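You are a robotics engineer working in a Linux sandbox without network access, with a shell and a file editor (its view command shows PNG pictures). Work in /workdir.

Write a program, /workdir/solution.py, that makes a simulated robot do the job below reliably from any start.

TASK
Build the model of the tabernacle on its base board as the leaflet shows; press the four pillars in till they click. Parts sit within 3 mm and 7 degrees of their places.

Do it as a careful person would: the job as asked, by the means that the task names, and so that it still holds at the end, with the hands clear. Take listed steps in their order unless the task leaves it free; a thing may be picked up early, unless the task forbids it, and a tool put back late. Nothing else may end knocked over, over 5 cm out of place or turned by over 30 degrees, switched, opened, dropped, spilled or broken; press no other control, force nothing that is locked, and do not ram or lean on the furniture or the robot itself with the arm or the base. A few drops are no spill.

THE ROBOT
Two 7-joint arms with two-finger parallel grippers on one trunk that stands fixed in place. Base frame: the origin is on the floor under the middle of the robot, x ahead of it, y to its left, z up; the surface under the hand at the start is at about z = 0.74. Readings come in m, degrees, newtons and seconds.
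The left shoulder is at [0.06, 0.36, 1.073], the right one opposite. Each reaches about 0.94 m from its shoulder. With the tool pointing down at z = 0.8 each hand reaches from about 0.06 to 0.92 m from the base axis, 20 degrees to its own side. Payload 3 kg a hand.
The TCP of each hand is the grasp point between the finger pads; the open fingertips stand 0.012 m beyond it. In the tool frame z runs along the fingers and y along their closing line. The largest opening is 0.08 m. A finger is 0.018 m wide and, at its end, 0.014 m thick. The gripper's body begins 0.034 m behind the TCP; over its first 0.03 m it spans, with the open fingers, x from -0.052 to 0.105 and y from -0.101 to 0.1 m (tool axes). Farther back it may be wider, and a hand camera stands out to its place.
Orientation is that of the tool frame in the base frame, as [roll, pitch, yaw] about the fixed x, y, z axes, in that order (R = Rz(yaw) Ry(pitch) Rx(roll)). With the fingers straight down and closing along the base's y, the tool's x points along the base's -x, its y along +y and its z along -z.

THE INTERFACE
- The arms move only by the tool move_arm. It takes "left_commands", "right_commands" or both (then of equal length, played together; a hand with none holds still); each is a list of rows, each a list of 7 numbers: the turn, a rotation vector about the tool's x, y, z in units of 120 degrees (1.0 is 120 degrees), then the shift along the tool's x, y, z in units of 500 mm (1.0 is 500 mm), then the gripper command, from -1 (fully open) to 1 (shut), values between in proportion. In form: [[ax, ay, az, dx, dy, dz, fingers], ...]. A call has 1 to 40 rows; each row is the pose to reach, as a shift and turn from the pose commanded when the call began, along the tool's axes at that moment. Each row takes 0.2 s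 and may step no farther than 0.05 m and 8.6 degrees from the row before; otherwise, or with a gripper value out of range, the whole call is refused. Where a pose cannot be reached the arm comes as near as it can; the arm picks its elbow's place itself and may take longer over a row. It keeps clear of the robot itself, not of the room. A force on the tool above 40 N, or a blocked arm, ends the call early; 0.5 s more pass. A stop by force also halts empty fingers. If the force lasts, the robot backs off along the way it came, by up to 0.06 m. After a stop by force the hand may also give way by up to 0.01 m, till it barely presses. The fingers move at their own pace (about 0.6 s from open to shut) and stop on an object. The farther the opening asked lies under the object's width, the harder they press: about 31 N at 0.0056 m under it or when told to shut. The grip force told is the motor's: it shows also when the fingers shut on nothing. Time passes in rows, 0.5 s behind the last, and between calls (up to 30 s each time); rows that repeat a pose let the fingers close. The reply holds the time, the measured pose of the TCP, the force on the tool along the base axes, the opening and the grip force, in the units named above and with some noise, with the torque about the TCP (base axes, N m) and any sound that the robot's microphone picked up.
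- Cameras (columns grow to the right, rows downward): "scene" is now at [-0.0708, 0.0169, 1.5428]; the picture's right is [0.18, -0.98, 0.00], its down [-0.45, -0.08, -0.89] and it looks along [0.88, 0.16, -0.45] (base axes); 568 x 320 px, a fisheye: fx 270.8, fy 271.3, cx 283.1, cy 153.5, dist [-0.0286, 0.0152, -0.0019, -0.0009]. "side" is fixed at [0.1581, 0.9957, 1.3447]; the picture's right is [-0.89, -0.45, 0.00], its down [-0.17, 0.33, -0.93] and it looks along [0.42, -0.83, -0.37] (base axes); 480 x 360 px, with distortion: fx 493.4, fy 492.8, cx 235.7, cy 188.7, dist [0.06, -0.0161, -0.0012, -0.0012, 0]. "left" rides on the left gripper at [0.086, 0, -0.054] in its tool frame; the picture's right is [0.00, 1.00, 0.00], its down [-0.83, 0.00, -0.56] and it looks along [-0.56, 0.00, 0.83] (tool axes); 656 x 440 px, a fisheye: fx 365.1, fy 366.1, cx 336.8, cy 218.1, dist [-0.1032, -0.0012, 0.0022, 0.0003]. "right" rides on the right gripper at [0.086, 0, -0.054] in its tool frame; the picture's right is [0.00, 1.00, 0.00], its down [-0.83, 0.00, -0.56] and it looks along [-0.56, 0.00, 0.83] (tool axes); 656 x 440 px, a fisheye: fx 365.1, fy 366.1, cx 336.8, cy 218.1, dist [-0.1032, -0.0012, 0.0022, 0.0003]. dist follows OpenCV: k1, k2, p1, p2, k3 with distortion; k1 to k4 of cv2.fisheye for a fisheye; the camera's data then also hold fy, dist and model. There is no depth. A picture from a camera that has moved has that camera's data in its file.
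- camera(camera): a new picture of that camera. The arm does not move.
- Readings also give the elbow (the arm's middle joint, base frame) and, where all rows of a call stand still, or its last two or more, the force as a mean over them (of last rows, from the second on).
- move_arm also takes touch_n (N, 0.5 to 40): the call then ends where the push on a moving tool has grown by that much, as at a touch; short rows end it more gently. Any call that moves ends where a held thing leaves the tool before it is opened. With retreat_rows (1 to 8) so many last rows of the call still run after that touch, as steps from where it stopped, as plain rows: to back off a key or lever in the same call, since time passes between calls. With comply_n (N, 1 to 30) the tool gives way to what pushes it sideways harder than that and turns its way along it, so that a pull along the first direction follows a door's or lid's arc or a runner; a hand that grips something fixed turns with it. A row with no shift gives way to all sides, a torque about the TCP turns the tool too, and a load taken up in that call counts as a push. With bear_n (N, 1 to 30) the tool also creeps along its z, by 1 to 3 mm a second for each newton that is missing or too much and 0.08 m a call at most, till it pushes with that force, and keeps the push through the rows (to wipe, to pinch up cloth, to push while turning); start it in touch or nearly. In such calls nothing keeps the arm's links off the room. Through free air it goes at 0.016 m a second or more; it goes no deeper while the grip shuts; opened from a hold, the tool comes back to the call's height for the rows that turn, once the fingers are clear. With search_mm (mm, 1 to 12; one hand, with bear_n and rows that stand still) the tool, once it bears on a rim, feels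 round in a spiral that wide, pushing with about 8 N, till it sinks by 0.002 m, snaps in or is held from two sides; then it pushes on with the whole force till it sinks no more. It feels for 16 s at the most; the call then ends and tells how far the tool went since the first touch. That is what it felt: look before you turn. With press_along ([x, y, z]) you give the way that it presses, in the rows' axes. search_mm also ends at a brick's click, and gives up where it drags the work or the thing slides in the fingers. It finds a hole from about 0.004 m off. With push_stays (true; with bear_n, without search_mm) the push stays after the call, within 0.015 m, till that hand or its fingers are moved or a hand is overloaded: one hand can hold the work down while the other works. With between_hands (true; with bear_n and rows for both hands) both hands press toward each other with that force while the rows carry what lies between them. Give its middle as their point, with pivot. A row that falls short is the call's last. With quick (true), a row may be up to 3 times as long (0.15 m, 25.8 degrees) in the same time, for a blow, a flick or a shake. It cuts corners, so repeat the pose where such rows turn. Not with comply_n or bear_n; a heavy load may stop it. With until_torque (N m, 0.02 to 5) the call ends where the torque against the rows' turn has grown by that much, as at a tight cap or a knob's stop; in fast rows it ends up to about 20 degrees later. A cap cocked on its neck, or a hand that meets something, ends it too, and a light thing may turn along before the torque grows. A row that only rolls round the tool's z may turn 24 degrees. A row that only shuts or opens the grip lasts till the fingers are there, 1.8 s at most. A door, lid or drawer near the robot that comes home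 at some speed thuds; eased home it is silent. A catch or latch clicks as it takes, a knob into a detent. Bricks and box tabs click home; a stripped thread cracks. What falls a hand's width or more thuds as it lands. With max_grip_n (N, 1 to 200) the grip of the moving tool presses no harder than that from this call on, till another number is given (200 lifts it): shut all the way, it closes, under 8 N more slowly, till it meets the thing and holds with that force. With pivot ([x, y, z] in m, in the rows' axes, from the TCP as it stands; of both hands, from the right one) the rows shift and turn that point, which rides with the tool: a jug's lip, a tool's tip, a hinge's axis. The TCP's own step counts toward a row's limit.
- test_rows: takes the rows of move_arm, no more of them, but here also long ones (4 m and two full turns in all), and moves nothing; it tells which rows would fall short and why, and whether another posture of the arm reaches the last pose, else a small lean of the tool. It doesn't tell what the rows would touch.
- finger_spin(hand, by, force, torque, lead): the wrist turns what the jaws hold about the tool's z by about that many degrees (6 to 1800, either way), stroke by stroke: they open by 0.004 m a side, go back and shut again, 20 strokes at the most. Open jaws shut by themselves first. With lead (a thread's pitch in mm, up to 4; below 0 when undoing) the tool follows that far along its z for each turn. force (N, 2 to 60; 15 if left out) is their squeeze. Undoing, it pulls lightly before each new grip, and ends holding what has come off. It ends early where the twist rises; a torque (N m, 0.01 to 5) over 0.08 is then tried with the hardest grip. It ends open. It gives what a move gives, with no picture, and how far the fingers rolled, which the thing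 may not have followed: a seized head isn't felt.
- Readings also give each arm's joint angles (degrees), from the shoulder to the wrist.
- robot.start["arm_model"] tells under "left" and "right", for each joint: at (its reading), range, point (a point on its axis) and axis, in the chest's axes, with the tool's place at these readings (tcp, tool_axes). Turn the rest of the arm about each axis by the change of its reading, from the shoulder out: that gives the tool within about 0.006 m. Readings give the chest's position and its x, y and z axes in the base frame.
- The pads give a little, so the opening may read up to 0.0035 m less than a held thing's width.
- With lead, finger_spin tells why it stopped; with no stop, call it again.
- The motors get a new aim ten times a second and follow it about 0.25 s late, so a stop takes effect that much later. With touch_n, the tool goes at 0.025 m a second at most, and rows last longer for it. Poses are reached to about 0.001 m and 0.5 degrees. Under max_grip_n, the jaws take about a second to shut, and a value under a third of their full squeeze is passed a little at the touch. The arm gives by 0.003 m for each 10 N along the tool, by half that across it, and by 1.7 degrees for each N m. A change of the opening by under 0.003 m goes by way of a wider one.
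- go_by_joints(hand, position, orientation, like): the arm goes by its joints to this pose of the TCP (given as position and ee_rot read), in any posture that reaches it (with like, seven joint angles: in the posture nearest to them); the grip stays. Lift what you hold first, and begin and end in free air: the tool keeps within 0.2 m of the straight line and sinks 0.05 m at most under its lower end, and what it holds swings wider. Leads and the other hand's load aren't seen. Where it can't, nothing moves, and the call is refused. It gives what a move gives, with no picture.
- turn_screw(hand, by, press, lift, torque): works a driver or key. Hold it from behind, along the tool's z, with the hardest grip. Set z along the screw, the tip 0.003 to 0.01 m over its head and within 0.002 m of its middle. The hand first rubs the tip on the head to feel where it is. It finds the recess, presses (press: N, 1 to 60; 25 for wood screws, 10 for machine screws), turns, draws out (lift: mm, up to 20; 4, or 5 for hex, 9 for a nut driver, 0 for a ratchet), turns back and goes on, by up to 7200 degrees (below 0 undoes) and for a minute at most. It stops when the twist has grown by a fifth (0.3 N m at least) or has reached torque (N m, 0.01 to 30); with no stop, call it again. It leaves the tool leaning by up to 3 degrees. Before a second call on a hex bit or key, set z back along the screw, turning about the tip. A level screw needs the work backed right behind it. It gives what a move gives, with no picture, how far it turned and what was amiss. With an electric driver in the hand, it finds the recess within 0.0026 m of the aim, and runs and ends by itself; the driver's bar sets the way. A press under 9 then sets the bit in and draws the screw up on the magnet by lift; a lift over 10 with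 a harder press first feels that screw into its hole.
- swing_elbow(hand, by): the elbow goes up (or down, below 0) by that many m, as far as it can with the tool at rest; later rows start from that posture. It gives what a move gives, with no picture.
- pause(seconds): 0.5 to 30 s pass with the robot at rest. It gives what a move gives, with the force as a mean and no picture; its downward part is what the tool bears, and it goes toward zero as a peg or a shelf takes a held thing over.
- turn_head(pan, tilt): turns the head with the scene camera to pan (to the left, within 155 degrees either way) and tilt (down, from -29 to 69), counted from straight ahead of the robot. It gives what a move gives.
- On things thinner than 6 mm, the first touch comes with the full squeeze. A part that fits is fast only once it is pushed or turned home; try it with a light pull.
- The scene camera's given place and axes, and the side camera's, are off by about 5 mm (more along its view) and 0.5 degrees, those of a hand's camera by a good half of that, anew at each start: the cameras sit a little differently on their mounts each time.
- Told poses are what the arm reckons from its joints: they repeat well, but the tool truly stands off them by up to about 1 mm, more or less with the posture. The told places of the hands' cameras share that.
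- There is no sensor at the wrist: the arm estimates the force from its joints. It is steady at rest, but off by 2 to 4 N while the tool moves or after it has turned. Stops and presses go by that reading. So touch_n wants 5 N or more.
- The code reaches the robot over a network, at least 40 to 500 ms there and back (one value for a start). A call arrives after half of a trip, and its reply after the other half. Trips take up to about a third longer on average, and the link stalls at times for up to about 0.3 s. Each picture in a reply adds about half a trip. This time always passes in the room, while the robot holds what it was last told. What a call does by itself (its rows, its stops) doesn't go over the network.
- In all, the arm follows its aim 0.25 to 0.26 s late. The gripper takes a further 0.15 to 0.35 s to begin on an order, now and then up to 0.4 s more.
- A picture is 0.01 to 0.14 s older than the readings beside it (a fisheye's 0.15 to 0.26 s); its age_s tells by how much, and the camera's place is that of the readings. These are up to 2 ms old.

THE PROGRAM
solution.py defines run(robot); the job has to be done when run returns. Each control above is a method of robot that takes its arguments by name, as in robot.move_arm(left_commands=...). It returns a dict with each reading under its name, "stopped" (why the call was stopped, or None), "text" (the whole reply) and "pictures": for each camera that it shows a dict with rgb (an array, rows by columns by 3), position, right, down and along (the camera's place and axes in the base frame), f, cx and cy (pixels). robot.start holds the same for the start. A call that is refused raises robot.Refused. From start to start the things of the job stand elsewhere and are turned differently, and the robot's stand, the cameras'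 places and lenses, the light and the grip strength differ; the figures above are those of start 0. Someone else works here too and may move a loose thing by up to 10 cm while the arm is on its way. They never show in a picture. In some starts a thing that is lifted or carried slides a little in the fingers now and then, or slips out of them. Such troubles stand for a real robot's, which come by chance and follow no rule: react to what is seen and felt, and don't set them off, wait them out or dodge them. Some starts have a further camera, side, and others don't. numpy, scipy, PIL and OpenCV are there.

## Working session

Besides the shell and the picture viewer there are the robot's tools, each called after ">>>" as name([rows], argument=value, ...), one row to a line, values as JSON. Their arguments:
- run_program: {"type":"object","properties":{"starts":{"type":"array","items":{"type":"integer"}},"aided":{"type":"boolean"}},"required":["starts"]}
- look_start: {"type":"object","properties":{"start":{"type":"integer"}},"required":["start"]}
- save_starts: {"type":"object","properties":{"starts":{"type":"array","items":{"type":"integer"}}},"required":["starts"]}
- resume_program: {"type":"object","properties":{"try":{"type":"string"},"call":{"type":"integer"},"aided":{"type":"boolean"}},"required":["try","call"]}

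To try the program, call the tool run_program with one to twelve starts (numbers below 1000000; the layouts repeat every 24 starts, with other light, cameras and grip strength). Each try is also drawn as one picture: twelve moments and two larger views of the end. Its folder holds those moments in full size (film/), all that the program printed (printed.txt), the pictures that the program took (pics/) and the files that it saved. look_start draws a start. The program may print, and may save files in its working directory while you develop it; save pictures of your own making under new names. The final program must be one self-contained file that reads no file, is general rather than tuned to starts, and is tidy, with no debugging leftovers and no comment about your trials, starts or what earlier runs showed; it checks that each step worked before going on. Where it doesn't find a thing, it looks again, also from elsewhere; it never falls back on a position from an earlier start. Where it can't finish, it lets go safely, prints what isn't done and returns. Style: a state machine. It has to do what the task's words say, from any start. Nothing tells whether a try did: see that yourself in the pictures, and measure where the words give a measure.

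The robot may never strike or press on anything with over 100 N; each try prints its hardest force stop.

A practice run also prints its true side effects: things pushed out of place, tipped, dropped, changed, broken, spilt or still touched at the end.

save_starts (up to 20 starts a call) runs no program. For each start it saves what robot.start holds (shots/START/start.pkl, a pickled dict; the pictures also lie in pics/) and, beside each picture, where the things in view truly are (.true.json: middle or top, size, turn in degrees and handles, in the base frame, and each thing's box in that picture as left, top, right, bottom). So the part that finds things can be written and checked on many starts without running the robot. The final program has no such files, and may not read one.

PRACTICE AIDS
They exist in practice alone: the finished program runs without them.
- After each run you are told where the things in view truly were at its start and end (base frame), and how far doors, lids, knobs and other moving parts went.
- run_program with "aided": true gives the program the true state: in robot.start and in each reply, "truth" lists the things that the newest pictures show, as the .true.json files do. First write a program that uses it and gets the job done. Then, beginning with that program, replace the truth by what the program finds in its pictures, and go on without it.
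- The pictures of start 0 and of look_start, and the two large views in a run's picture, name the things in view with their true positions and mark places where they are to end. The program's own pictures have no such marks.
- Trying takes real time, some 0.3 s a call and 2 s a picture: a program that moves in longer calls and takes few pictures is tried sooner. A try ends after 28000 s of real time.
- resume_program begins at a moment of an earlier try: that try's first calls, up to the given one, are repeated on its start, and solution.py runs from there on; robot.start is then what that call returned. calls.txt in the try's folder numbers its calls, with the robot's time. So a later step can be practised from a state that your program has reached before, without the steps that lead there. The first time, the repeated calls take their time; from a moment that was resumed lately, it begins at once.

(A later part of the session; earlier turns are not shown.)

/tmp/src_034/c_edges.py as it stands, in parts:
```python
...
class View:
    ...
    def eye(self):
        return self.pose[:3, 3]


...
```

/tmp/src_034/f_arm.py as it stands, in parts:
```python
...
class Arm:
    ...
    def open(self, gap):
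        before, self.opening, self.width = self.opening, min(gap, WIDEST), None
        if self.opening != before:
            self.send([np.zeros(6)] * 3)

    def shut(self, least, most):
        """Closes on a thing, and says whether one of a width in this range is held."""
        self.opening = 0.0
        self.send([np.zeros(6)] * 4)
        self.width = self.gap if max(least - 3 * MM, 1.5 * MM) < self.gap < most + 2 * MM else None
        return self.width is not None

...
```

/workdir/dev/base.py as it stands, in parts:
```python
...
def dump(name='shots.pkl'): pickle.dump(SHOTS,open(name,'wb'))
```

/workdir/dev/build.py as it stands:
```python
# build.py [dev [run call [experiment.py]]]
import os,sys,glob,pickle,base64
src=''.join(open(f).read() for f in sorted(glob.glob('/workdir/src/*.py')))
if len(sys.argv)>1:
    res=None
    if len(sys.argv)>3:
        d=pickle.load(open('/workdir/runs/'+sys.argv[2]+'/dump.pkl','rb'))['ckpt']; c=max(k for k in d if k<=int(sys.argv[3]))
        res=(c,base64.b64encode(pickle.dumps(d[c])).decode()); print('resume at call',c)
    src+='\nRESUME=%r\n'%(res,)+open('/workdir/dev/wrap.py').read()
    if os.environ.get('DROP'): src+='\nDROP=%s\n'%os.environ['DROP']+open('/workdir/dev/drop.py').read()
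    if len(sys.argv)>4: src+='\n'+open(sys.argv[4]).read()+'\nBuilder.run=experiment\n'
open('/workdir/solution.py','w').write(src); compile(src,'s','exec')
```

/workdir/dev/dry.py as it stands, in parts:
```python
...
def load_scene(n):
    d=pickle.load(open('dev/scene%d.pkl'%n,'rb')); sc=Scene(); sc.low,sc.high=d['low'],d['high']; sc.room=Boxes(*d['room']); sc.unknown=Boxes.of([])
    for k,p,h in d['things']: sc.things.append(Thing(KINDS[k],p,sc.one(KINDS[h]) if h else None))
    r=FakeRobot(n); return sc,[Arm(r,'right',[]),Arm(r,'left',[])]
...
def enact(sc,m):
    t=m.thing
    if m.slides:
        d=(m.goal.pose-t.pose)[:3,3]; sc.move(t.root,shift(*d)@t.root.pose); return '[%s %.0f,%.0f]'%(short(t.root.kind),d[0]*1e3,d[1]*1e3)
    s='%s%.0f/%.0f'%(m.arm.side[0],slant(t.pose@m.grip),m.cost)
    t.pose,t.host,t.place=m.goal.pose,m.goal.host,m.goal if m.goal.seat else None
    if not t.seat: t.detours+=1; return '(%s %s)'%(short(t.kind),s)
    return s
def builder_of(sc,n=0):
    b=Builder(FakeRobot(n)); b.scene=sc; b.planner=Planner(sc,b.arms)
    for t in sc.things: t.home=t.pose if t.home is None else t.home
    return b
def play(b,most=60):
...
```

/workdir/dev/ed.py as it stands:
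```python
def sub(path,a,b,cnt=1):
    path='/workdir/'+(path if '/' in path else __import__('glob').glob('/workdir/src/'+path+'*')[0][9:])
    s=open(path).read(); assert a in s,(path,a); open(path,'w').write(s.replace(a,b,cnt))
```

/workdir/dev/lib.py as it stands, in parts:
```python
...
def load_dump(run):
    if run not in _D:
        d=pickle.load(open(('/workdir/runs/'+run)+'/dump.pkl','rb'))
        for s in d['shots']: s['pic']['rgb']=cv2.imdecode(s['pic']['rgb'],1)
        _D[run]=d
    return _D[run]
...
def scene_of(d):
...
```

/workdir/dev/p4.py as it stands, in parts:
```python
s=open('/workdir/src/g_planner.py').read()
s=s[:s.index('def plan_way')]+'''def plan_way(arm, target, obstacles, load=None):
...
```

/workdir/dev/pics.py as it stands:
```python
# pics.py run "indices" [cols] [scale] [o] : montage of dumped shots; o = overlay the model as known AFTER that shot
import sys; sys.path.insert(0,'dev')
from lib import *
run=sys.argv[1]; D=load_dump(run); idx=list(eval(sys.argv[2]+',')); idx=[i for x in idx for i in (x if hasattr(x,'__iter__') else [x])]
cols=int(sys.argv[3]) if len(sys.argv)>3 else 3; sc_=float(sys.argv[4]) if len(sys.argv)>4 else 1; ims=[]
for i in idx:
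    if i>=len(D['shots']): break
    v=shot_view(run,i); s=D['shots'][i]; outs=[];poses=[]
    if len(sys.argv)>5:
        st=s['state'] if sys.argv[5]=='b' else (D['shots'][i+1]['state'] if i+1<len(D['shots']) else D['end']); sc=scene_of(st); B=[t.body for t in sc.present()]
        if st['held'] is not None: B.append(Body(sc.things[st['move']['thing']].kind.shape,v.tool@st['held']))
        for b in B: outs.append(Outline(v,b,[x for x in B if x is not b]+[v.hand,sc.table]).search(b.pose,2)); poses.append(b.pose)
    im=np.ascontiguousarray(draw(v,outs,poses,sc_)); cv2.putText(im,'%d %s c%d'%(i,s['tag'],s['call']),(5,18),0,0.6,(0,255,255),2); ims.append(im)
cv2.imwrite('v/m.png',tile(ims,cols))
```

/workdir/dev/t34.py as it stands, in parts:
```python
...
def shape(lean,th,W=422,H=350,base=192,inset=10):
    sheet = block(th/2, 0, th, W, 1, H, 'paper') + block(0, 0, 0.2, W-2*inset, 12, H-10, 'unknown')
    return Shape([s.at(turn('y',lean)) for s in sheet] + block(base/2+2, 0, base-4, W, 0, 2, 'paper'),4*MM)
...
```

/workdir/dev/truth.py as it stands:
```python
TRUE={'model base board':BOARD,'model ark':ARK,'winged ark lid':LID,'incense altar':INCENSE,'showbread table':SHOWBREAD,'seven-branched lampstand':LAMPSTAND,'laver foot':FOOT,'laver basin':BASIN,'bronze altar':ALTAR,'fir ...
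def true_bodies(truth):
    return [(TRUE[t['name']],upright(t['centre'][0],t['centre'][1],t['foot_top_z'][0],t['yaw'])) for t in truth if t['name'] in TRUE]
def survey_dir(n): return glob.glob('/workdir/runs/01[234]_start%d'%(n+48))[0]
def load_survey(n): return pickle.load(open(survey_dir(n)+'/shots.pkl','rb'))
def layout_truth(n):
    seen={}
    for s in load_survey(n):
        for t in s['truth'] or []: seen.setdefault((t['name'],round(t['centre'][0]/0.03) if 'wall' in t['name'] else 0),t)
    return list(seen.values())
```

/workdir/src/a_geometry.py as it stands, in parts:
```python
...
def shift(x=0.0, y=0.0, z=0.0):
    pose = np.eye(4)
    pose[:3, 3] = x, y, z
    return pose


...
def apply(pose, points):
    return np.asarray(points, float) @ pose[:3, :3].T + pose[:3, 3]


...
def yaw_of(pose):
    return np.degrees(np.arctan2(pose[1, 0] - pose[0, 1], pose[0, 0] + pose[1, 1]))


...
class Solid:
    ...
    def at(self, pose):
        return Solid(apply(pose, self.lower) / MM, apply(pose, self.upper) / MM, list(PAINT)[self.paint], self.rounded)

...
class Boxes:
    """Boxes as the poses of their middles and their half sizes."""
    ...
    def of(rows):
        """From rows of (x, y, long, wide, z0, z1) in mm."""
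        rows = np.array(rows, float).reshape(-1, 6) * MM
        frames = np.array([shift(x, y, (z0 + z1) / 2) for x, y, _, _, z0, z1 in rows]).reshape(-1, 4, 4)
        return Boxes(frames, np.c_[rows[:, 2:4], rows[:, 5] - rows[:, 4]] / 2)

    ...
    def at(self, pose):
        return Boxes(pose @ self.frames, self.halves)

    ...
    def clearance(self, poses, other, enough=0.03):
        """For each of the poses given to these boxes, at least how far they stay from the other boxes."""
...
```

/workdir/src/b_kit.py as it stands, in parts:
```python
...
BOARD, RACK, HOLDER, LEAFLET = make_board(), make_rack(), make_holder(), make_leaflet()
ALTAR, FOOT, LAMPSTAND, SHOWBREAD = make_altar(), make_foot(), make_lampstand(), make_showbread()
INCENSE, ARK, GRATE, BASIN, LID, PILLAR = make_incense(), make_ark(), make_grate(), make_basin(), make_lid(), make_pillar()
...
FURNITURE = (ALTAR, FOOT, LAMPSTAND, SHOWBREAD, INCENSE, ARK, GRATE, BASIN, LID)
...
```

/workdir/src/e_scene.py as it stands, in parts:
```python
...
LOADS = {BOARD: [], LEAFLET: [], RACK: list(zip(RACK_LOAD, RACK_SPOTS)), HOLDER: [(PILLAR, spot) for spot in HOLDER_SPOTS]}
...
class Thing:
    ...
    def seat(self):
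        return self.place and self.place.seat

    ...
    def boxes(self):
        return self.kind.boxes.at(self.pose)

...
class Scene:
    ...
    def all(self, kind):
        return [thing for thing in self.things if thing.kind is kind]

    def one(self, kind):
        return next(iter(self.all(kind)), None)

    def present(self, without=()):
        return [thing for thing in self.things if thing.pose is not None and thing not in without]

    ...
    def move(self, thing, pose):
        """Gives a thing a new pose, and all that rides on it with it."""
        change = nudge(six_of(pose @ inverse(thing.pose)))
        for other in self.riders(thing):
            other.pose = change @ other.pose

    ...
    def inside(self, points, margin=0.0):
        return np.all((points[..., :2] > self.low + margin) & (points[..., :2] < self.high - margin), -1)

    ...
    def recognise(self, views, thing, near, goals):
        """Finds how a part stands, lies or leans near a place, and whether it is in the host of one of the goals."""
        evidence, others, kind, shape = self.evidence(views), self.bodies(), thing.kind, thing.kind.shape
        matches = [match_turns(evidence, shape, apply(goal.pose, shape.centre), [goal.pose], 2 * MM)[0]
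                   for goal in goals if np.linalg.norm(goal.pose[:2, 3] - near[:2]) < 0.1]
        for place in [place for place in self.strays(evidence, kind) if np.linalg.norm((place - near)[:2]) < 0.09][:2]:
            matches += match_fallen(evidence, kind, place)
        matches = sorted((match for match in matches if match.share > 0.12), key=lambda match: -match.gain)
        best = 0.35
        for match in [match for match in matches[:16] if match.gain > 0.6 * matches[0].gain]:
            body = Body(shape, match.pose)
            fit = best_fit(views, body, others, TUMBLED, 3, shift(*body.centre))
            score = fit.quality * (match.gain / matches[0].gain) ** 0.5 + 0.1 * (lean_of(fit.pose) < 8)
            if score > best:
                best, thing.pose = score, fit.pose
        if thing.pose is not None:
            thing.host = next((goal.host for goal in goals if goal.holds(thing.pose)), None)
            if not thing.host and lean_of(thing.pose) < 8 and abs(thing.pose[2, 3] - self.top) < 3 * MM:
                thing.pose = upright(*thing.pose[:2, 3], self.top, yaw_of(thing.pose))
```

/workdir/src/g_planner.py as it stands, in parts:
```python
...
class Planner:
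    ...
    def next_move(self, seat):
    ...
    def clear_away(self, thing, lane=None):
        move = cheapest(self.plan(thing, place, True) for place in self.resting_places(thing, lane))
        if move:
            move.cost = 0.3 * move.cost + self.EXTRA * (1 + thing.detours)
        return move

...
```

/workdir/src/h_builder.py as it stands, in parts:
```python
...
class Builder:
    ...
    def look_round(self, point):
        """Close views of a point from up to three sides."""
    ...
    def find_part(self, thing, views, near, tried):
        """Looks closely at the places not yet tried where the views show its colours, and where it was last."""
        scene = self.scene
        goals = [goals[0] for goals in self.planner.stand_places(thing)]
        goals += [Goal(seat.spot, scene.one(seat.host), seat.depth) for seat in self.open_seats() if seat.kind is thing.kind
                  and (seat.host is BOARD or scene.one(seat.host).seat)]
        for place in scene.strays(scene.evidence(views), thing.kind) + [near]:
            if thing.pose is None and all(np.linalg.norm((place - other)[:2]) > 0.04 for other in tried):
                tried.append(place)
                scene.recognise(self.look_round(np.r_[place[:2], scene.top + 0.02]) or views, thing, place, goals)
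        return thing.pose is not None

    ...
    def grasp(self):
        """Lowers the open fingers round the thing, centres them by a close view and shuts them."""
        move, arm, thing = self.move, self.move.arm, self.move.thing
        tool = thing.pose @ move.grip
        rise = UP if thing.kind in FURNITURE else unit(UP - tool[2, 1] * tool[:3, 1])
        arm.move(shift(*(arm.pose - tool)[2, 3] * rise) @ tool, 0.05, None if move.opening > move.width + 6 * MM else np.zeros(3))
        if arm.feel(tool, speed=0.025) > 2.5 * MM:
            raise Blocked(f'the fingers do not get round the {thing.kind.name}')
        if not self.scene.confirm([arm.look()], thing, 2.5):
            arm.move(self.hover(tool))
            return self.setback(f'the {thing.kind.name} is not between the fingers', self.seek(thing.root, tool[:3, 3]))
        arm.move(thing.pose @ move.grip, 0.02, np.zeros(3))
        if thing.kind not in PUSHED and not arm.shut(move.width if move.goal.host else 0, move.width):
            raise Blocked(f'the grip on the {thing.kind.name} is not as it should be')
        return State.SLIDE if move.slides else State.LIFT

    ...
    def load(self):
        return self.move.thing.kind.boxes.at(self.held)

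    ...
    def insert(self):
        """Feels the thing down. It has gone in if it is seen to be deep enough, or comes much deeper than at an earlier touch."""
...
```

```bash
cd /workdir && export OMP_NUM_THREADS=1 OPENBLAS_NUM_THREADS=1 && cat > dev/t50.py <<'E'
# moved first part: t50.py seed count -> only the hard places are planned
import sys; sys.path.insert(0,'dev')
from dry import *
rng=np.random.default_rng(int(sys.argv[1])); tot=0; bad=0; cases=[]
for rep in range(int(sys.argv[2])):
  for n in range(24):
    sc,_=load_scene(n); t=sc.one(ALTAR)
    others=sum((o.boxes for o in sc.present([t])),Boxes.of([]))
    for _ in range(100):
        a=rng.uniform(0,6.283); P=shift(*rng.uniform(0.06,0.1)*np.array([np.cos(a),np.sin(a)]))@t.pose
        if sc.inside(P[:3,3],0.035) and ALTAR.boxes.at(P).clearance(np.eye(4),others)[0]>0.008: break
    else: continue
    t.pose=P; tot+=1; b=builder_of(sc,n); t0=time.time(); out=''
    for k in range(8):
        m=b.planner.next_move(b.seats[0])
        if not m: break
        out+=' '+enact(sc,m)
        if t.seat: break
    if not t.seat or len(out)>30:
        print('OK  ' if t.seat else 'FAIL',n,'at %.0f, wall %.0f yaw %.0f'%(P[0,3]*1e3,(P[1,3]-sc.low[1])*1e3,yaw_of(P)%90),out,'%.0fs'%(time.time()-t0),flush=True)
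    if not t.seat: bad+=1; cases.append((n,P))
print(bad,'of',tot); pickle.dump(cases,open('dev/corner%s.pkl'%sys.argv[1],'wb'))
E
(timeout 560 python3 dev/t50.py 1 3 > /tmp/a1 & timeout 560 python3 dev/t50.py 2 3 > /tmp/a2; wait); cat /tmp/a1 /tmp/a2
```

```text
OK   9 at 620, wall 97 yaw 15  [HOLDER -37,20] (altar r0/7) r0/0 143s
OK   20 at 914, wall 69 yaw 24  [LEAF 0,80] (altar r40/12) r0/0 58s
OK   20 at 905, wall 92 yaw 24  [LEAF 0,80] (altar r30/10) r0/0 72s
OK   8 at 613, wall 36 yaw 33  [HOLDER 38,17] (altar r20/8) r0/0 108s
OK   10 at 886, wall 93 yaw 3  [LEAF 1,45] (altar r18/11) r0/0 83s
FAIL 14 at 962, wall 78 yaw 15  11s
OK   18 at 678, wall 68 yaw 81  [HOLDER -24,34] (altar r0/8) r0/0 182s
```

```bash
cd /workdir && export OMP_NUM_THREADS=1 OPENBLAS_NUM_THREADS=1 && cat > dev/t50.py <<'E'
# moved altar: where can it be taken at all, with the leaflet pushed 8 cm aside?
import sys; sys.path.insert(0,'dev')
from dry import *
rng=np.random.default_rng(int(sys.argv[1])); tot=0; cases=[]
for rep in range(int(sys.argv[2])):
  for n in range(24):
    sc,_=load_scene(n); t=sc.one(ALTAR)
    others=sum((o.boxes for o in sc.present([t])),Boxes.of([]))
    for _ in range(100):
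        a=rng.uniform(0,6.283); P=shift(*rng.uniform(0.06,0.1)*np.array([np.cos(a),np.sin(a)]))@t.pose
        if sc.inside(P[:3,3],0.035) and ALTAR.boxes.at(P).clearance(np.eye(4),others)[0]>0.008: break
    else: continue
    t.pose=P; tot+=1; b=builder_of(sc,n)
    if P[0,3]<0.82 and P[1,3]-sc.low[1]>0.06: continue
    L=sc.one(LEAFLET); L.pose=shift(y=0.08)@L.pose
    sc.things[:]=[x for x in sc.things if x is t or x.kind not in FURNITURE]
    if not b.planner.clear_away(t):
        print('FAIL',n,'at %.0f, wall %.0f (y %.0f) yaw %.0f'%(P[0,3]*1e3,(P[1,3]-sc.low[1])*1e3,P[1,3]*1e3,yaw_of(P)%90),flush=True); cases.append((n,P))
print(len(cases),'of',tot); pickle.dump(cases,open('dev/corner%s.pkl'%sys.argv[1],'wb'))
E
(timeout 560 python3 dev/t50.py 1 8 > /tmp/a1 & timeout 560 python3 dev/t50.py 2 8 > /tmp/a2; wait); cat /tmp/a1 /tmp/a2
```

```text
FAIL 9 at 592, wall 43 (y -547) yaw 15
FAIL 18 at 699, wall 51 (y -539) yaw 81
FAIL 19 at 966, wall 51 (y -536) yaw 36
FAIL 20 at 916, wall 57 (y -533) yaw 24
FAIL 10 at 904, wall 57 (y -530) yaw 3
FAIL 19 at 990, wall 119 (y -468) yaw 36
FAIL 14 at 963, wall 99 (y -491) yaw 15
FAIL 18 at 699, wall 45 (y -545) yaw 81
FAIL 19 at 967, wall 57 (y -530) yaw 36
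FAIL 18 at 676, wall 43 (y -547) yaw 81
FAIL 14 at 935, wall 56 (y -534) yaw 15
11 of 192
FAIL 8 at 613, wall 36 (y -554) yaw 33
FAIL 14 at 962, wall 78 (y -512) yaw 15
FAIL 14 at 940, wall 56 (y -534) yaw 15
FAIL 19 at 916, wall 51 (y -536) yaw 36
FAIL 20 at 930, wall 81 (y -509) yaw 24
FAIL 19 at 962, wall 50 (y -537) yaw 36
FAIL 18 at 682, wall 54 (y -536) yaw 81
FAIL 19 at 982, wall 106 (y -481) yaw 36
FAIL 20 at 910, wall 35 (y -555) yaw 24
FAIL 9 at 607, wall 56 (y -534) yaw 15
FAIL 10 at 911, wall 69 (y -518) yaw 3
FAIL 20 at 919, wall 51 (y -539) yaw 24
FAIL 14 at 961, wall 119 (y -471) yaw 15
FAIL 18 at 682, wall 55 (y -535) yaw 81
14 of 192
```

```bash
cd /workdir && DROP="dict(steps=(2,3,4),on=(2,3,4),p=0.4,rise=0.4,seed=0)" python3 dev/build.py dev
```

```text
(no output)
```

>>> run_program(starts=[36,33,34,25], aided=true)

```text
start 36: the program ran to its end; ended at 1184 s after 826 calls; force stops 0; side effects: none; picture: runs/036_start36/film.png
truly, at the start (base frame, m): model base board middle [0.744, -0.128, 0.755], turned -85.0 degrees; model ark middle [0.568, 0.087, 0.752], turned -70.0 degrees; winged ark lid middle [0.766, -0.421, 0.753], turned 134.0 degrees; incense altar middle [0.559, -0.097, 0.757], turned 55.0 degrees; showbread table middle [0.545, -0.029, 0.756], turned 8.0 degrees; seven-branched lampstand middle [0.835, -0.405, 0.764], turned 169.0 degrees; laver foot middle [0.584, 0.222, 0.753], turned 20.0 degrees; laver basin middle [0.815, -0.473, 0.749], turned 166.0 degrees; bronze altar middle [0.587, -0.203, 0.757], turned 141.0 degrees; fire grate middle [0.619, -0.401, 0.754], turned 71.0 degrees; end wall panel middle [0.719, 0.142, 0.783], turned -84.0 degrees; short wall panel middle [0.649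, 0.135, 0.783], turned -84.0 degrees; short wall panel middle [0.754, 0.146, 0.783], turned -84.0 degrees; long wall panel middle [0.684, 0.139, 0.783], turned -84.0 degrees; long wall panel middle [0.789, 0.15, 0.783], turned -84.0 degrees; purple veil panel middle [0.823, 0.153, 0.78], turned -84.0 degrees
truly, at the end (base frame, m): model base board middle [0.704, -0.128, 0.755], turned -85.0 degrees; model ark middle [0.693, -0.003, 0.767], turned -85.0 degrees; winged ark lid middle [0.693, -0.003, 0.786], turned 95.0 degrees; incense altar middle [0.698, -0.076, 0.772], turned 95.0 degrees; showbread table middle [0.724, -0.13, 0.771], turned -86.0 degrees; seven-branched lampstand middle [0.684, -0.134, 0.779], turned -85.0 degrees; laver foot middle [0.713, -0.224, 0.768], turned 10.0 degrees; laver basin middle [0.713, -0.224, 0.784], turned -171.0 degrees; bronze altar middle [0.717, -0.276, 0.772], turned 95.0 degrees; fire grate middle [0.718, -0.275, 0.792], turned 95.0 degrees; end wall panel middle [0.719, 0.142, 0.783], turned -84.0 degrees; short wall panel middle [0.649, 0.135, 0.783], turned -84.0 degrees; short wall panel middle [0.754, 0.146, 0.783], turned -84.0 degrees; long wall panel middle [0.684, 0.139, 0.783], turned -84.0 degrees; long wall panel middle [0.789, 0.15, 0.783], turned -84.0 degrees; purple veil panel middle [0.823, 0.153, 0.78], turned -84.0 degrees
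[103] drop bronze altar way; [104] the bronze altar left the hand
[266] drop ark rise; [267] the ark left the hand
[557] drop pillar rise; [558] the pillar left the hand
[590] drop pillar way; [591] the pillar left the hand
[687] drop pillar way; [688] the pillar left the hand
[721] a move ended early: the grip on the pillar is not as it should be
[755] a move ended early: the grip on the pillar is not as it should be
[777] the pillar does not stand as it was seen
[813] no way is found to fit the pillar
  SKIP pillar
calls 826 sim 1184 s real 1450 s open seats 0

start 33: the program ran to its end; ended at 1080 s after 739 calls; force stops 0; side effects: tb pillar2 on the floor; picture: runs/036_start33/film.png
truly, at the start (base frame, m): model base board middle [0.755, -0.158, 0.755], turned -90.0 degrees; model ark middle [0.607, -0.094, 0.752], turned 133.0 degrees; winged ark lid middle [0.766, -0.406, 0.753], turned 40.0 degrees; incense altar middle [0.621, -0.153, 0.757], turned 145.0 degrees; showbread table middle [0.604, -0.027, 0.756], turned 52.0 degrees; seven-branched lampstand middle [0.714, -0.443, 0.764], turned -43.0 degrees; laver foot middle [0.57, 0.102, 0.753], turned 154.0 degrees; laver basin middle [0.743, -0.519, 0.749], turned -151.0 degrees; bronze altar middle [0.668, -0.528, 0.757], turned -75.0 degrees; fire grate middle [0.849, -0.526, 0.754], turned 15.0 degrees; end wall panel middle [0.765, 0.113, 0.783], turned -90.0 degrees; short wall panel middle [0.695, 0.112, 0.783], turned -90.0 degrees; short wall panel middle [0.8, 0.113, 0.783], turned -90.0 degrees; long wall panel middle [0.73, 0.113, 0.783], turned -90.0 degrees; long wall panel middle [0.835, 0.114, 0.783], turned -90.0 degrees; purple veil panel middle [0.87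, 0.114, 0.78], turned -90.0 degrees
truly, at the end (base frame, m): model base board middle [0.714, -0.159, 0.755], turned -90.0 degrees; model ark middle [0.714, -0.033, 0.767], turned 90.0 degrees; winged ark lid middle [0.714, -0.033, 0.786], turned 90.0 degrees; incense altar middle [0.714, -0.107, 0.772], turned -179.0 degrees; showbread table middle [0.734, -0.163, 0.771], turned 90.0 degrees; seven-branched lampstand middle [0.694, -0.163, 0.779], turned -90.0 degrees; laver foot middle [0.714, -0.256, 0.768], turned 124.0 degrees; laver basin middle [0.715, -0.256, 0.784], turned -131.0 degrees; bronze altar middle [0.714, -0.308, 0.772], turned 0.0 degrees; fire grate middle [0.714, -0.308, 0.792], turned 91.0 degrees; end wall panel middle [0.765, 0.113, 0.783], turned -90.0 degrees; short wall panel middle [0.695, 0.112, 0.783], turned -90.0 degrees; short wall panel middle [0.8, 0.113, 0.783], turned -90.0 degrees; long wall panel middle [0.73, 0.113, 0.783], turned -90.0 degrees; long wall panel middle [0.835, 0.114, 0.783], turned -90.0 degrees; purple veil panel middle [0.87, 0.114, 0.78], turned -90.0 degrees
[133] drop bronze altar way; [134] the bronze altar left the hand
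[268] drop incense altar way; [269] the incense altar left the hand
[562] drop pillar way; [563] the pillar left the hand
[648] the pillar is not found
  SKIP pillar
calls 739 sim 1080 s real 1284 s open seats 0

start 34: the program ran to its end; ended at 1359 s after 735 calls; force stops 0; side effects: none; picture: runs/036_start34/film.png
truly, at the start (base frame, m): model base board middle [0.732, -0.178, 0.755], turned -91.0 degrees; model ark middle [0.582, -0.102, 0.752], turned 170.0 degrees; winged ark lid middle [0.592, -0.299, 0.753], turned -156.0 degrees; incense altar middle [0.593, 0.143, 0.757], turned 122.0 degrees; showbread table middle [0.773, -0.421, 0.756], turned 47.0 degrees; seven-branched lampstand middle [0.576, -0.247, 0.764], turned -159.0 degrees; laver foot middle [0.568, -0.172, 0.753], turned -56.0 degrees; laver basin middle [0.836, -0.55, 0.749], turned -78.0 degrees; bronze altar middle [0.817, -0.478, 0.757], turned 92.0 degrees; fire grate middle [0.726, -0.529, 0.754], turned -160.0 degrees; end wall panel middle [0.74, 0.117, 0.783], turned -99.0 degrees; short wall panel middle [0.671, 0.128, 0.783], turned -99.0 degrees; short wall panel middle [0.775, 0.111, 0.783], turned -99.0 degrees; long wall panel middle [0.706, 0.122, 0.783], turned -99.0 degrees; long wall panel middle [0.809, 0.105, 0.783], turned -99.0 degrees; purple veil panel middle [0.844, 0.099, 0.78], turned -99.0 degrees
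truly, at the end (base frame, m): model base board middle [0.731, -0.178, 0.755], turned -91.0 degrees; model ark middle [0.734, -0.052, 0.767], turned 89.0 degrees; winged ark lid middle [0.734, -0.052, 0.786], turned -91.0 degrees; incense altar middle [0.732, -0.126, 0.772], turned 89.0 degrees; showbread table middle [0.751, -0.183, 0.771], turned -92.0 degrees; seven-branched lampstand middle [0.621, -0.272, 0.746], turned -138.0 degrees; laver foot middle [0.728, -0.275, 0.768], turned -73.0 degrees; laver basin middle [0.728, -0.275, 0.784], turned -65.0 degrees; bronze altar middle [0.727, -0.327, 0.772], turned -1.0 degrees; fire grate middle [0.727, -0.327, 0.792], turned -93.0 degrees; end wall panel middle [0.74, 0.117, 0.783], turned -99.0 degrees; short wall panel middle [0.671, 0.128, 0.783], turned -99.0 degrees; short wall panel middle [0.775, 0.111, 0.783], turned -99.0 degrees; long wall panel middle [0.706, 0.122, 0.783], turned -99.0 degrees; long wall panel middle [0.809, 0.105, 0.783], turned -99.0 degrees; purple veil panel middle [0.844, 0.099, 0.78], turned -99.0 degrees
[107] drop bronze altar way; [108] the bronze altar left the hand
[133] the showbread table is not where it was
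[340] drop incense altar way; [341] the incense altar left the hand
[454] drop lampstand way; [455] the lampstand left the hand
[473] no way is found to fit the lampstand
  SKIP lampstand
[549] drop ark lid rise; [550] the ark lid left the hand
calls 735 sim 1358 s real 1734 s open seats 0

start 25: the program ran to its end; ended at 1112 s after 769 calls; force stops 0; side effects: none; picture: runs/036_start25/film.png
truly, at the start (base frame, m): model base board middle [0.755, -0.158, 0.755], turned -90.0 degrees; model ark middle [0.623, -0.406, 0.752], turned 69.0 degrees; winged ark lid middle [0.629, -0.221, 0.753], turned 68.0 degrees; incense altar middle [0.624, -0.089, 0.757], turned -25.0 degrees; showbread table middle [0.816, -0.473, 0.756], turned 0.0 degrees; seven-branched lampstand middle [0.559, -0.164, 0.764], turned 136.0 degrees; laver foot middle [0.607, 0.053, 0.753], turned -48.0 degrees; laver basin middle [0.573, -0.538, 0.749], turned 21.0 degrees; bronze altar middle [0.742, -0.488, 0.757], turned 162.0 degrees; fire grate middle [0.769, -0.41, 0.754], turned -142.0 degrees; end wall panel middle [0.738, 0.125, 0.783], turned -98.0 degrees; short wall panel middle [0.668, 0.134, 0.783], turned -98.0 degrees; short wall panel middle [0.772, 0.12, 0.783], turned -98.0 degrees; long wall panel middle [0.703, 0.129, 0.783], turned -98.0 degrees; long wall panel middle [0.807, 0.115, 0.783], turned -98.0 degrees; purple veil panel middle [0.842, 0.111, 0.78], turned -98.0 degrees
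truly, at the end (base frame, m): model base board middle [0.714, -0.16, 0.755], turned -90.0 degrees; model ark middle [0.714, -0.034, 0.767], turned 90.0 degrees; winged ark lid middle [0.714, -0.034, 0.786], turned 90.0 degrees; incense altar middle [0.714, -0.107, 0.772], turned 0.0 degrees; showbread table middle [0.734, -0.164, 0.771], turned 90.0 degrees; seven-branched lampstand middle [0.694, -0.164, 0.779], turned -90.0 degrees; laver foot middle [0.715, -0.257, 0.768], turned -41.0 degrees; laver basin middle [0.715, -0.256, 0.784], turned 51.0 degrees; bronze altar middle [0.715, -0.308, 0.772], turned -180.0 degrees; fire grate middle [0.716, -0.308, 0.792], turned -180.0 degrees; end wall panel middle [0.738, 0.125, 0.783], turned -98.0 degrees; short wall panel middle [0.668, 0.134, 0.783], turned -98.0 degrees; short wall panel middle [0.772, 0.12, 0.783], turned -98.0 degrees; long wall panel middle [0.703, 0.129, 0.783], turned -98.0 degrees; long wall panel middle [0.807, 0.115, 0.783], turned -98.0 degrees; purple veil panel middle [0.842, 0.111, 0.78], turned -98.0 degrees
[132] drop laver foot rise; [133] the laver foot left the hand
[201] drop showbread table way; [202] the showbread table left the hand
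[370] drop lampstand rise; [371] the lampstand left the hand
[432] drop fire grate way; [433] the fire grate left the hand
[547] drop ark lid way; [548] the ark lid left the hand
[742] drop pillar way; [743] the pillar left the hand
[755] no way is found to fit the pillar
  SKIP pillar
calls 769 sim 1112 s real 1350 s open seats 0
```

```bash
cd /workdir; export OMP_NUM_THREADS=1 OPENBLAS_NUM_THREADS=1; grep -h "RECOGN\|DROPP" runs/036_*/log.txt | sed 's/\[(.*//' | cut -c1-130; python3 dev/lg.py 036_start36 680 826 | cut -c1-300;  python3 - <<'E'
import sys; sys.path.insert(0,'dev')
from lib import *
for r,a,b in (('036_start36',686,815),('036_start25',742,756),('036_start34',454,474),('036_start33',562,580)):
    print(r,[(i,s['call'],s['tag'][:4]) for i,s in enumerate(load_dump(r)['shots']) if a<s['call']<b])
E
```

```text
DROPPING laver foot rise 0.86 at [606.3  54.9 765.5]
RECOGNISED laver foot (array([606.3,  53.2, 752.8]), 'lean 0', None) 3s 
DROPPING showbread table way 0.53 at [ 805.9 -295.6  868.3]
RECOGNISED showbread table (array([ 805.6, -295.2,  775.6]), 'lean 0', None) 21s 
DROPPING lampstand rise 0.94 at [ 557.  -162.7  768. ]
RECOGNISED lampstand (array([ 557.9, -162.7,  764.2]), 'lean 0', None) 18s 
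DROPPING fire grate way 0.45 at [ 769.3 -409.9  800.6]
RECOGNISED fire grate (array([ 775.5, -405.1,  753.9]), 'lean 0', None) 11s 
DROPPING ark lid way 0.12 at [ 629.8 -219.3  785.6]
RECOGNISED ark lid (array([ 631., -220.,  753.]), 'lean 0', None) 8s 
DROPPING pillar way 0.17 at [ 620.1 -351.2  781.5]
RECOGNISED pillar (array([ 716.3, -527.7,  738.1]), 'lean 90', None) 3s []
DROPPING bronze altar way 0.63 at [ 623.7 -267.9  779. ]
RECOGNISED bronze altar (array([ 642.7, -322.7,  756.8]), 'lean 0', None) 16s 
DROPPING incense altar way 0.38 at [ 622.3 -154.   774.7]
RECOGNISED incense altar (array([ 621.7, -153.6,  757.2]), 'lean 0', None) 9s 
DROPPING pillar way 0.50 at [ 707.2 -314.   833.5]
RECOGNISED pillar None 0s 
RECOGNISED pillar None 0s 
RECOGNISED pillar None 0s 
DROPPING bronze altar way 0.56 at [ 764.1 -372.5  805.8]
RECOGNISED bronze altar (array([ 751.1, -403.3,  760.8]), 'lean 91', None) 15s 
RECOGNISED showbread table (array([ 787.5, -448.1,  755.1]), 'lean 0', None) 11s 
DROPPING incense altar way 0.17 at [594.5 144.5 780.5]
RECOGNISED incense altar (array([591.7, 143.7, 757.2]), 'lean 0', None) 7s 
DROPPING lampstand way 0.34 at [ 579.7 -246.   805.6]
RECOGNISED lampstand (array([ 621.6, -272.6,  746.2]), 'lean 98', None) 22s 
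DROPPING ark lid rise 0.99 at [ 590.9 -297.8  770.5]
RECOGNISED ark lid (array([ 591.4, -299. ,  753. ]), 'lean 0', None) 14s 
DROPPING bronze altar way 0.31 at [ 586.2 -201.8  802.7]
RECOGNISED bronze altar (array([ 586.7, -202.2,  756.8]), 'lean 0', None) 13s 
DROPPING ark rise 0.91 at [568.8  87.4 768. ]
RECOGNISED ark (array([568.5,  87.2, 752.5]), 'lean 0', None) 20s 
DROPPING pillar rise 0.19 at [ 568.4 -342.3  772.9]
RECOGNISED pillar (array([ 567.1, -341.4,  788.4]), 'lean 0', 'pillar holder') 6s []
DROPPING pillar way 0.11 at [ 605.5 -294.4  790.5]
RECOGNISED pillar (array([ 614.9, -299.6,  787.3]), 'lean 17', None) 6s []
DROPPING pillar way 0.54 at [ 653.1 -160.7  806.1]
RECOGNISED pillar (array([ 576.2, -169. ,  746.5]), 'lean 88', None) 8s []
RECOGNISED pillar (array([ 576.6, -170.6,  746.4]), 'lean 88', None) 8s []
RECOGNISED pillar (array([ 576.6, -171. ,  746.6]), 'lean 88', None) 7s []
 !!SETBACK the pillar left the hand RECOVER688 SEARCH690
706 right pillar ASIDE cost 4.7 slant 44 !!SETBACK a move ended early: the grip on the pillar is not as it should be RECOVER721 SEARCH723
741 right pillar ASIDE cost 4.7 slant 43 !!SETBACK a move ended early: the grip on the pillar is not as it should be RECOVER755 SEARCH757
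773 right pillar ASIDE cost 4.5 slant 44 !!SETBACK the pillar does not stand as it was seen
777 right pillar seat cost 0.0 slant 0 [0.7 0.1 13.7] [0.2 0.1 6.4] <call 809 heard: snap> [-0.2 -0.2 -2.2] !!SETBACK no way is found to fit the pillar INSPECT813
036_start36 [(125, 693, 'sear'), (126, 697, 'sear'), (127, 700, 'sear'), (128, 703, 'sear'), (129, 706, 'sear'), (130, 711, 'appr'), (131, 717, 'gras'), (132, 728, 'sear'), (133, 731, 'sear'), (134, 735, 'sear'), (135, 738, 'sear'), (136, 741, 'sear'), (137, 746, 'appr'), (138, 753, 'gras'), (139, 760, 'sear'), (140, 763, 'sear'), (141, 767, 'sear'), (142, 770, 'sear'), (143, 773, 'sear'), (144, 777, 'appr'), (145, 782, 'appr'), (146, 786, 'gras'), (147, 791, 'lift'), (148, 797, 'carr'), (149, 801, 'alig'), (150, 813, 'chec')]
036_start25 [(133, 748, 'sear'), (134, 751, 'sear'), (135, 755, 'sear')]
036_start34 [(81, 460, 'sear'), (82, 464, 'sear'), (83, 467, 'sear'), (84, 470, 'sear'), (85, 473, 'sear')]
036_start33 [(98, 568, 'sear'), (99, 571, 'sear'), (100, 574, 'sear'), (101, 577, 'sear')]
```

```bash
cd /workdir && export OMP_NUM_THREADS=1 OPENBLAS_NUM_THREADS=1; python3 dev/pics.py 036_start36 "130,131,138,144" 2 0.8 o && cp v/m.png v/m1.png; python3 dev/pics.py 036_start25 "133,134,135" 3 0.65 o && cp v/m.png v/m2.png; python3 dev/pics.py 036_start34 "83,84,85" 3 0.65 o && cp v/m.png v/m3.png; python3 - <<'E'
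import cv2,numpy as np
a,b=cv2.imread('v/m2.png'),cv2.imread('v/m3.png'); cv2.imwrite('v/m2.png',np.vstack([a,b]))
E
python3 dev/lg.py 036_start36 706 722 f | cut -c1-400
```

```text
CHOOSE 706 => right pillar ASIDE cost 4.7 slant 44 open 14/19 at [621.8 -166.6 744.7] to [605.5 -295.3 742.7] (0s);
APPROACH 706 |p130 pillar hand r5 q0.60 [1.1 0 0] [0 -0.5 -0.5] n47; pillar hand r2 q0.59 [1. 0 0] [0 -0.5 -0.5] n47; pillar hand r9 q0.63 [1.1 0.2 0] [0.1 -0.5 -0.3] n45;
GRASP 712 |p131 pillar hand r2 q0.86 [1.2 -0.3 0.1] [0 0.1 0.6] n29; shut 10.6 for 14.0; SETBACK a move ended early: the grip on the pillar is not as it should be;
RECOVER 721
```

View /workdir/v/m1.png

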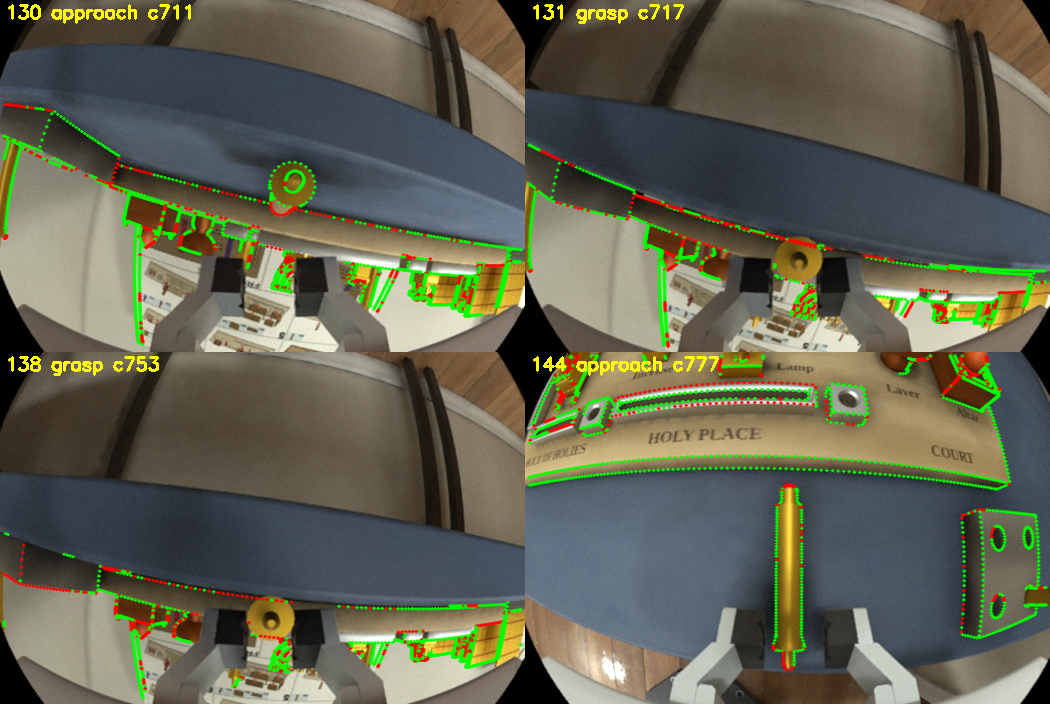

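View /workdir/v/m2.png

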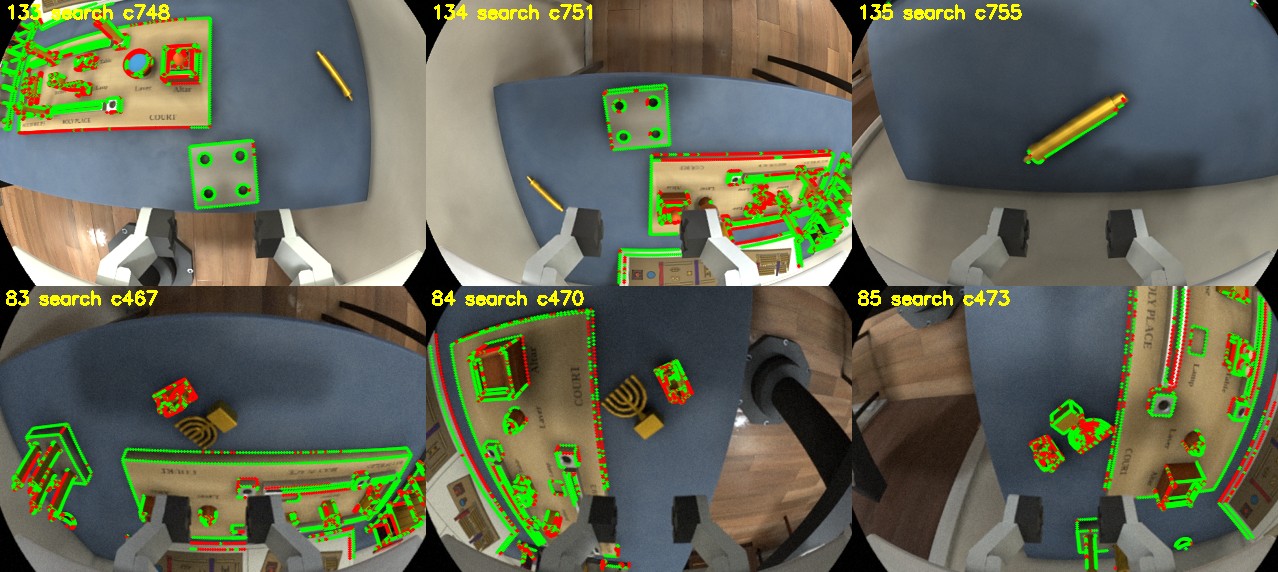

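```bash
cd /workdir && export OMP_NUM_THREADS=1 OPENBLAS_NUM_THREADS=1 && python3 - <<'E'
import sys; sys.path.insert(0,'dev')
from ed import sub
sub('h','''arm.shut(move.width if move.goal.host else 0, move.width)''','''arm.shut(move.width if move.goal.seat else 0, move.width)''')
sub('h','''scene.recognise(self.look_round(np.r_[place[:2], scene.top + 0.02]) or views, thing, place, goals)''',
'''scene.recognise((self.look_round(np.r_[place[:2], scene.top + 0.02]) + views[::-1])[:3], thing, place, goals)''')
sub('e','''        if thing.pose is not None:
            thing.host = next(''','''        if thing.pose is not None:
            thing.pose = shift(z=max(0, self.top - apply(thing.pose, shape.corners)[:, 2].min())) @ thing.pose
            thing.host = next(''')
E
cat > dev/t51.py <<'E'
# replan from a logged state: t51.py "[(run,call),..]"
import sys; sys.path.insert(0,'dev')
from dry import *
for r,c in eval(sys.argv[1]):
    ck=pickle.load(open('runs/'+r+'/dump.pkl','rb'))['ckpt']; k=min(k for k in ck if k>=c); sc=scene_of(ck[k]); b=builder_of(sc,0)
    for th in sc.things:
        if th.place: th.place.seat=[s for s in b.seats if s.kind is th.kind and np.allclose(s.spot,th.place.seat.spot)][0]
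        if th.pose is not None and th.kind not in LOADS: th.pose=shift(z=max(0, sc.top - apply(th.pose, th.kind.shape.corners)[:, 2].min())) @ th.pose
    b.sounds+=['snap']*sum(x.seat is not None for x in sc.all(PILLAR)); b.preparations={}
    if r.startswith('035'): b.seats=[s for s in b.seats if s.step>3]
    t0=time.time(); print(r,k,[t.kind.name for t in sc.present() if t.kind not in LOADS and t.fallen],play(b,4),'%.0fs'%(time.time()-t0),flush=True)
E
timeout 500 python3 dev/t51.py "[('036_start25',755),('036_start34',473),('036_start36',813),('035_start1',341)]"; grep -n "def askew" -B8 -A3 src/b_kit.py >/dev/null
```

```text
no way is found to fit the pillar
036_start25 755 ['pillar']  NO:['pill', 'shor', 'long'] 5s
no way is found to fit the lampstand
036_start34 473 ['lampstand']  NO:['lamp', 'grate', 'basin'] 14s
036_start36 813 ['pillar']  (pill r42/4) r0/0 l5/1 r5/2 NO:['end', 'shor', 'long'] 1s
035_start1 341 ['short wall']  r10/2 r10/3 l0/3 (shor l15/6) NO:restorepanel rack NO:['shor', 'long', 'red'] 2s
```

```bash
cd /workdir && grep -n "least if\|move.goal.seat else 0\|views\[::-1\]" src/h_builder.py | cut -c1-160; grep -n "def make_pillar" -A5 src/b_kit.py | cut -c1-170; ls dev/t51.py
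```

```text
200:                scene.recognise((self.look_round(np.r_[place[:2], scene.top + 0.02]) + views[::-1])[:3], thing, place, goals)
271:        if thing.kind not in PUSHED and not arm.shut(move.width if move.goal.seat else 0, move.width):
182:def make_pillar():
183-    profile = [(2.6, 0), (3.9, 1.9), (3.9, 9.8), (6, 9.8), (6, 73), (7.4, 78), (7.4, 79.5), (2.6, 79.5), (2.6, 88), (0.9, 91.5)]
184-    boxes = [(0, 0, 12, 12, 0, 73), (0, 0, 14, 14, 73, 80), (0, 0, 5, 5, 80, 92)]
185-    return Kind('pillar', lathe(0, 0, profile, 'gold'), boxes, anywhere(64, 14), turns=24, spacing=1.5)
186-
187-
dev/t51.py
```

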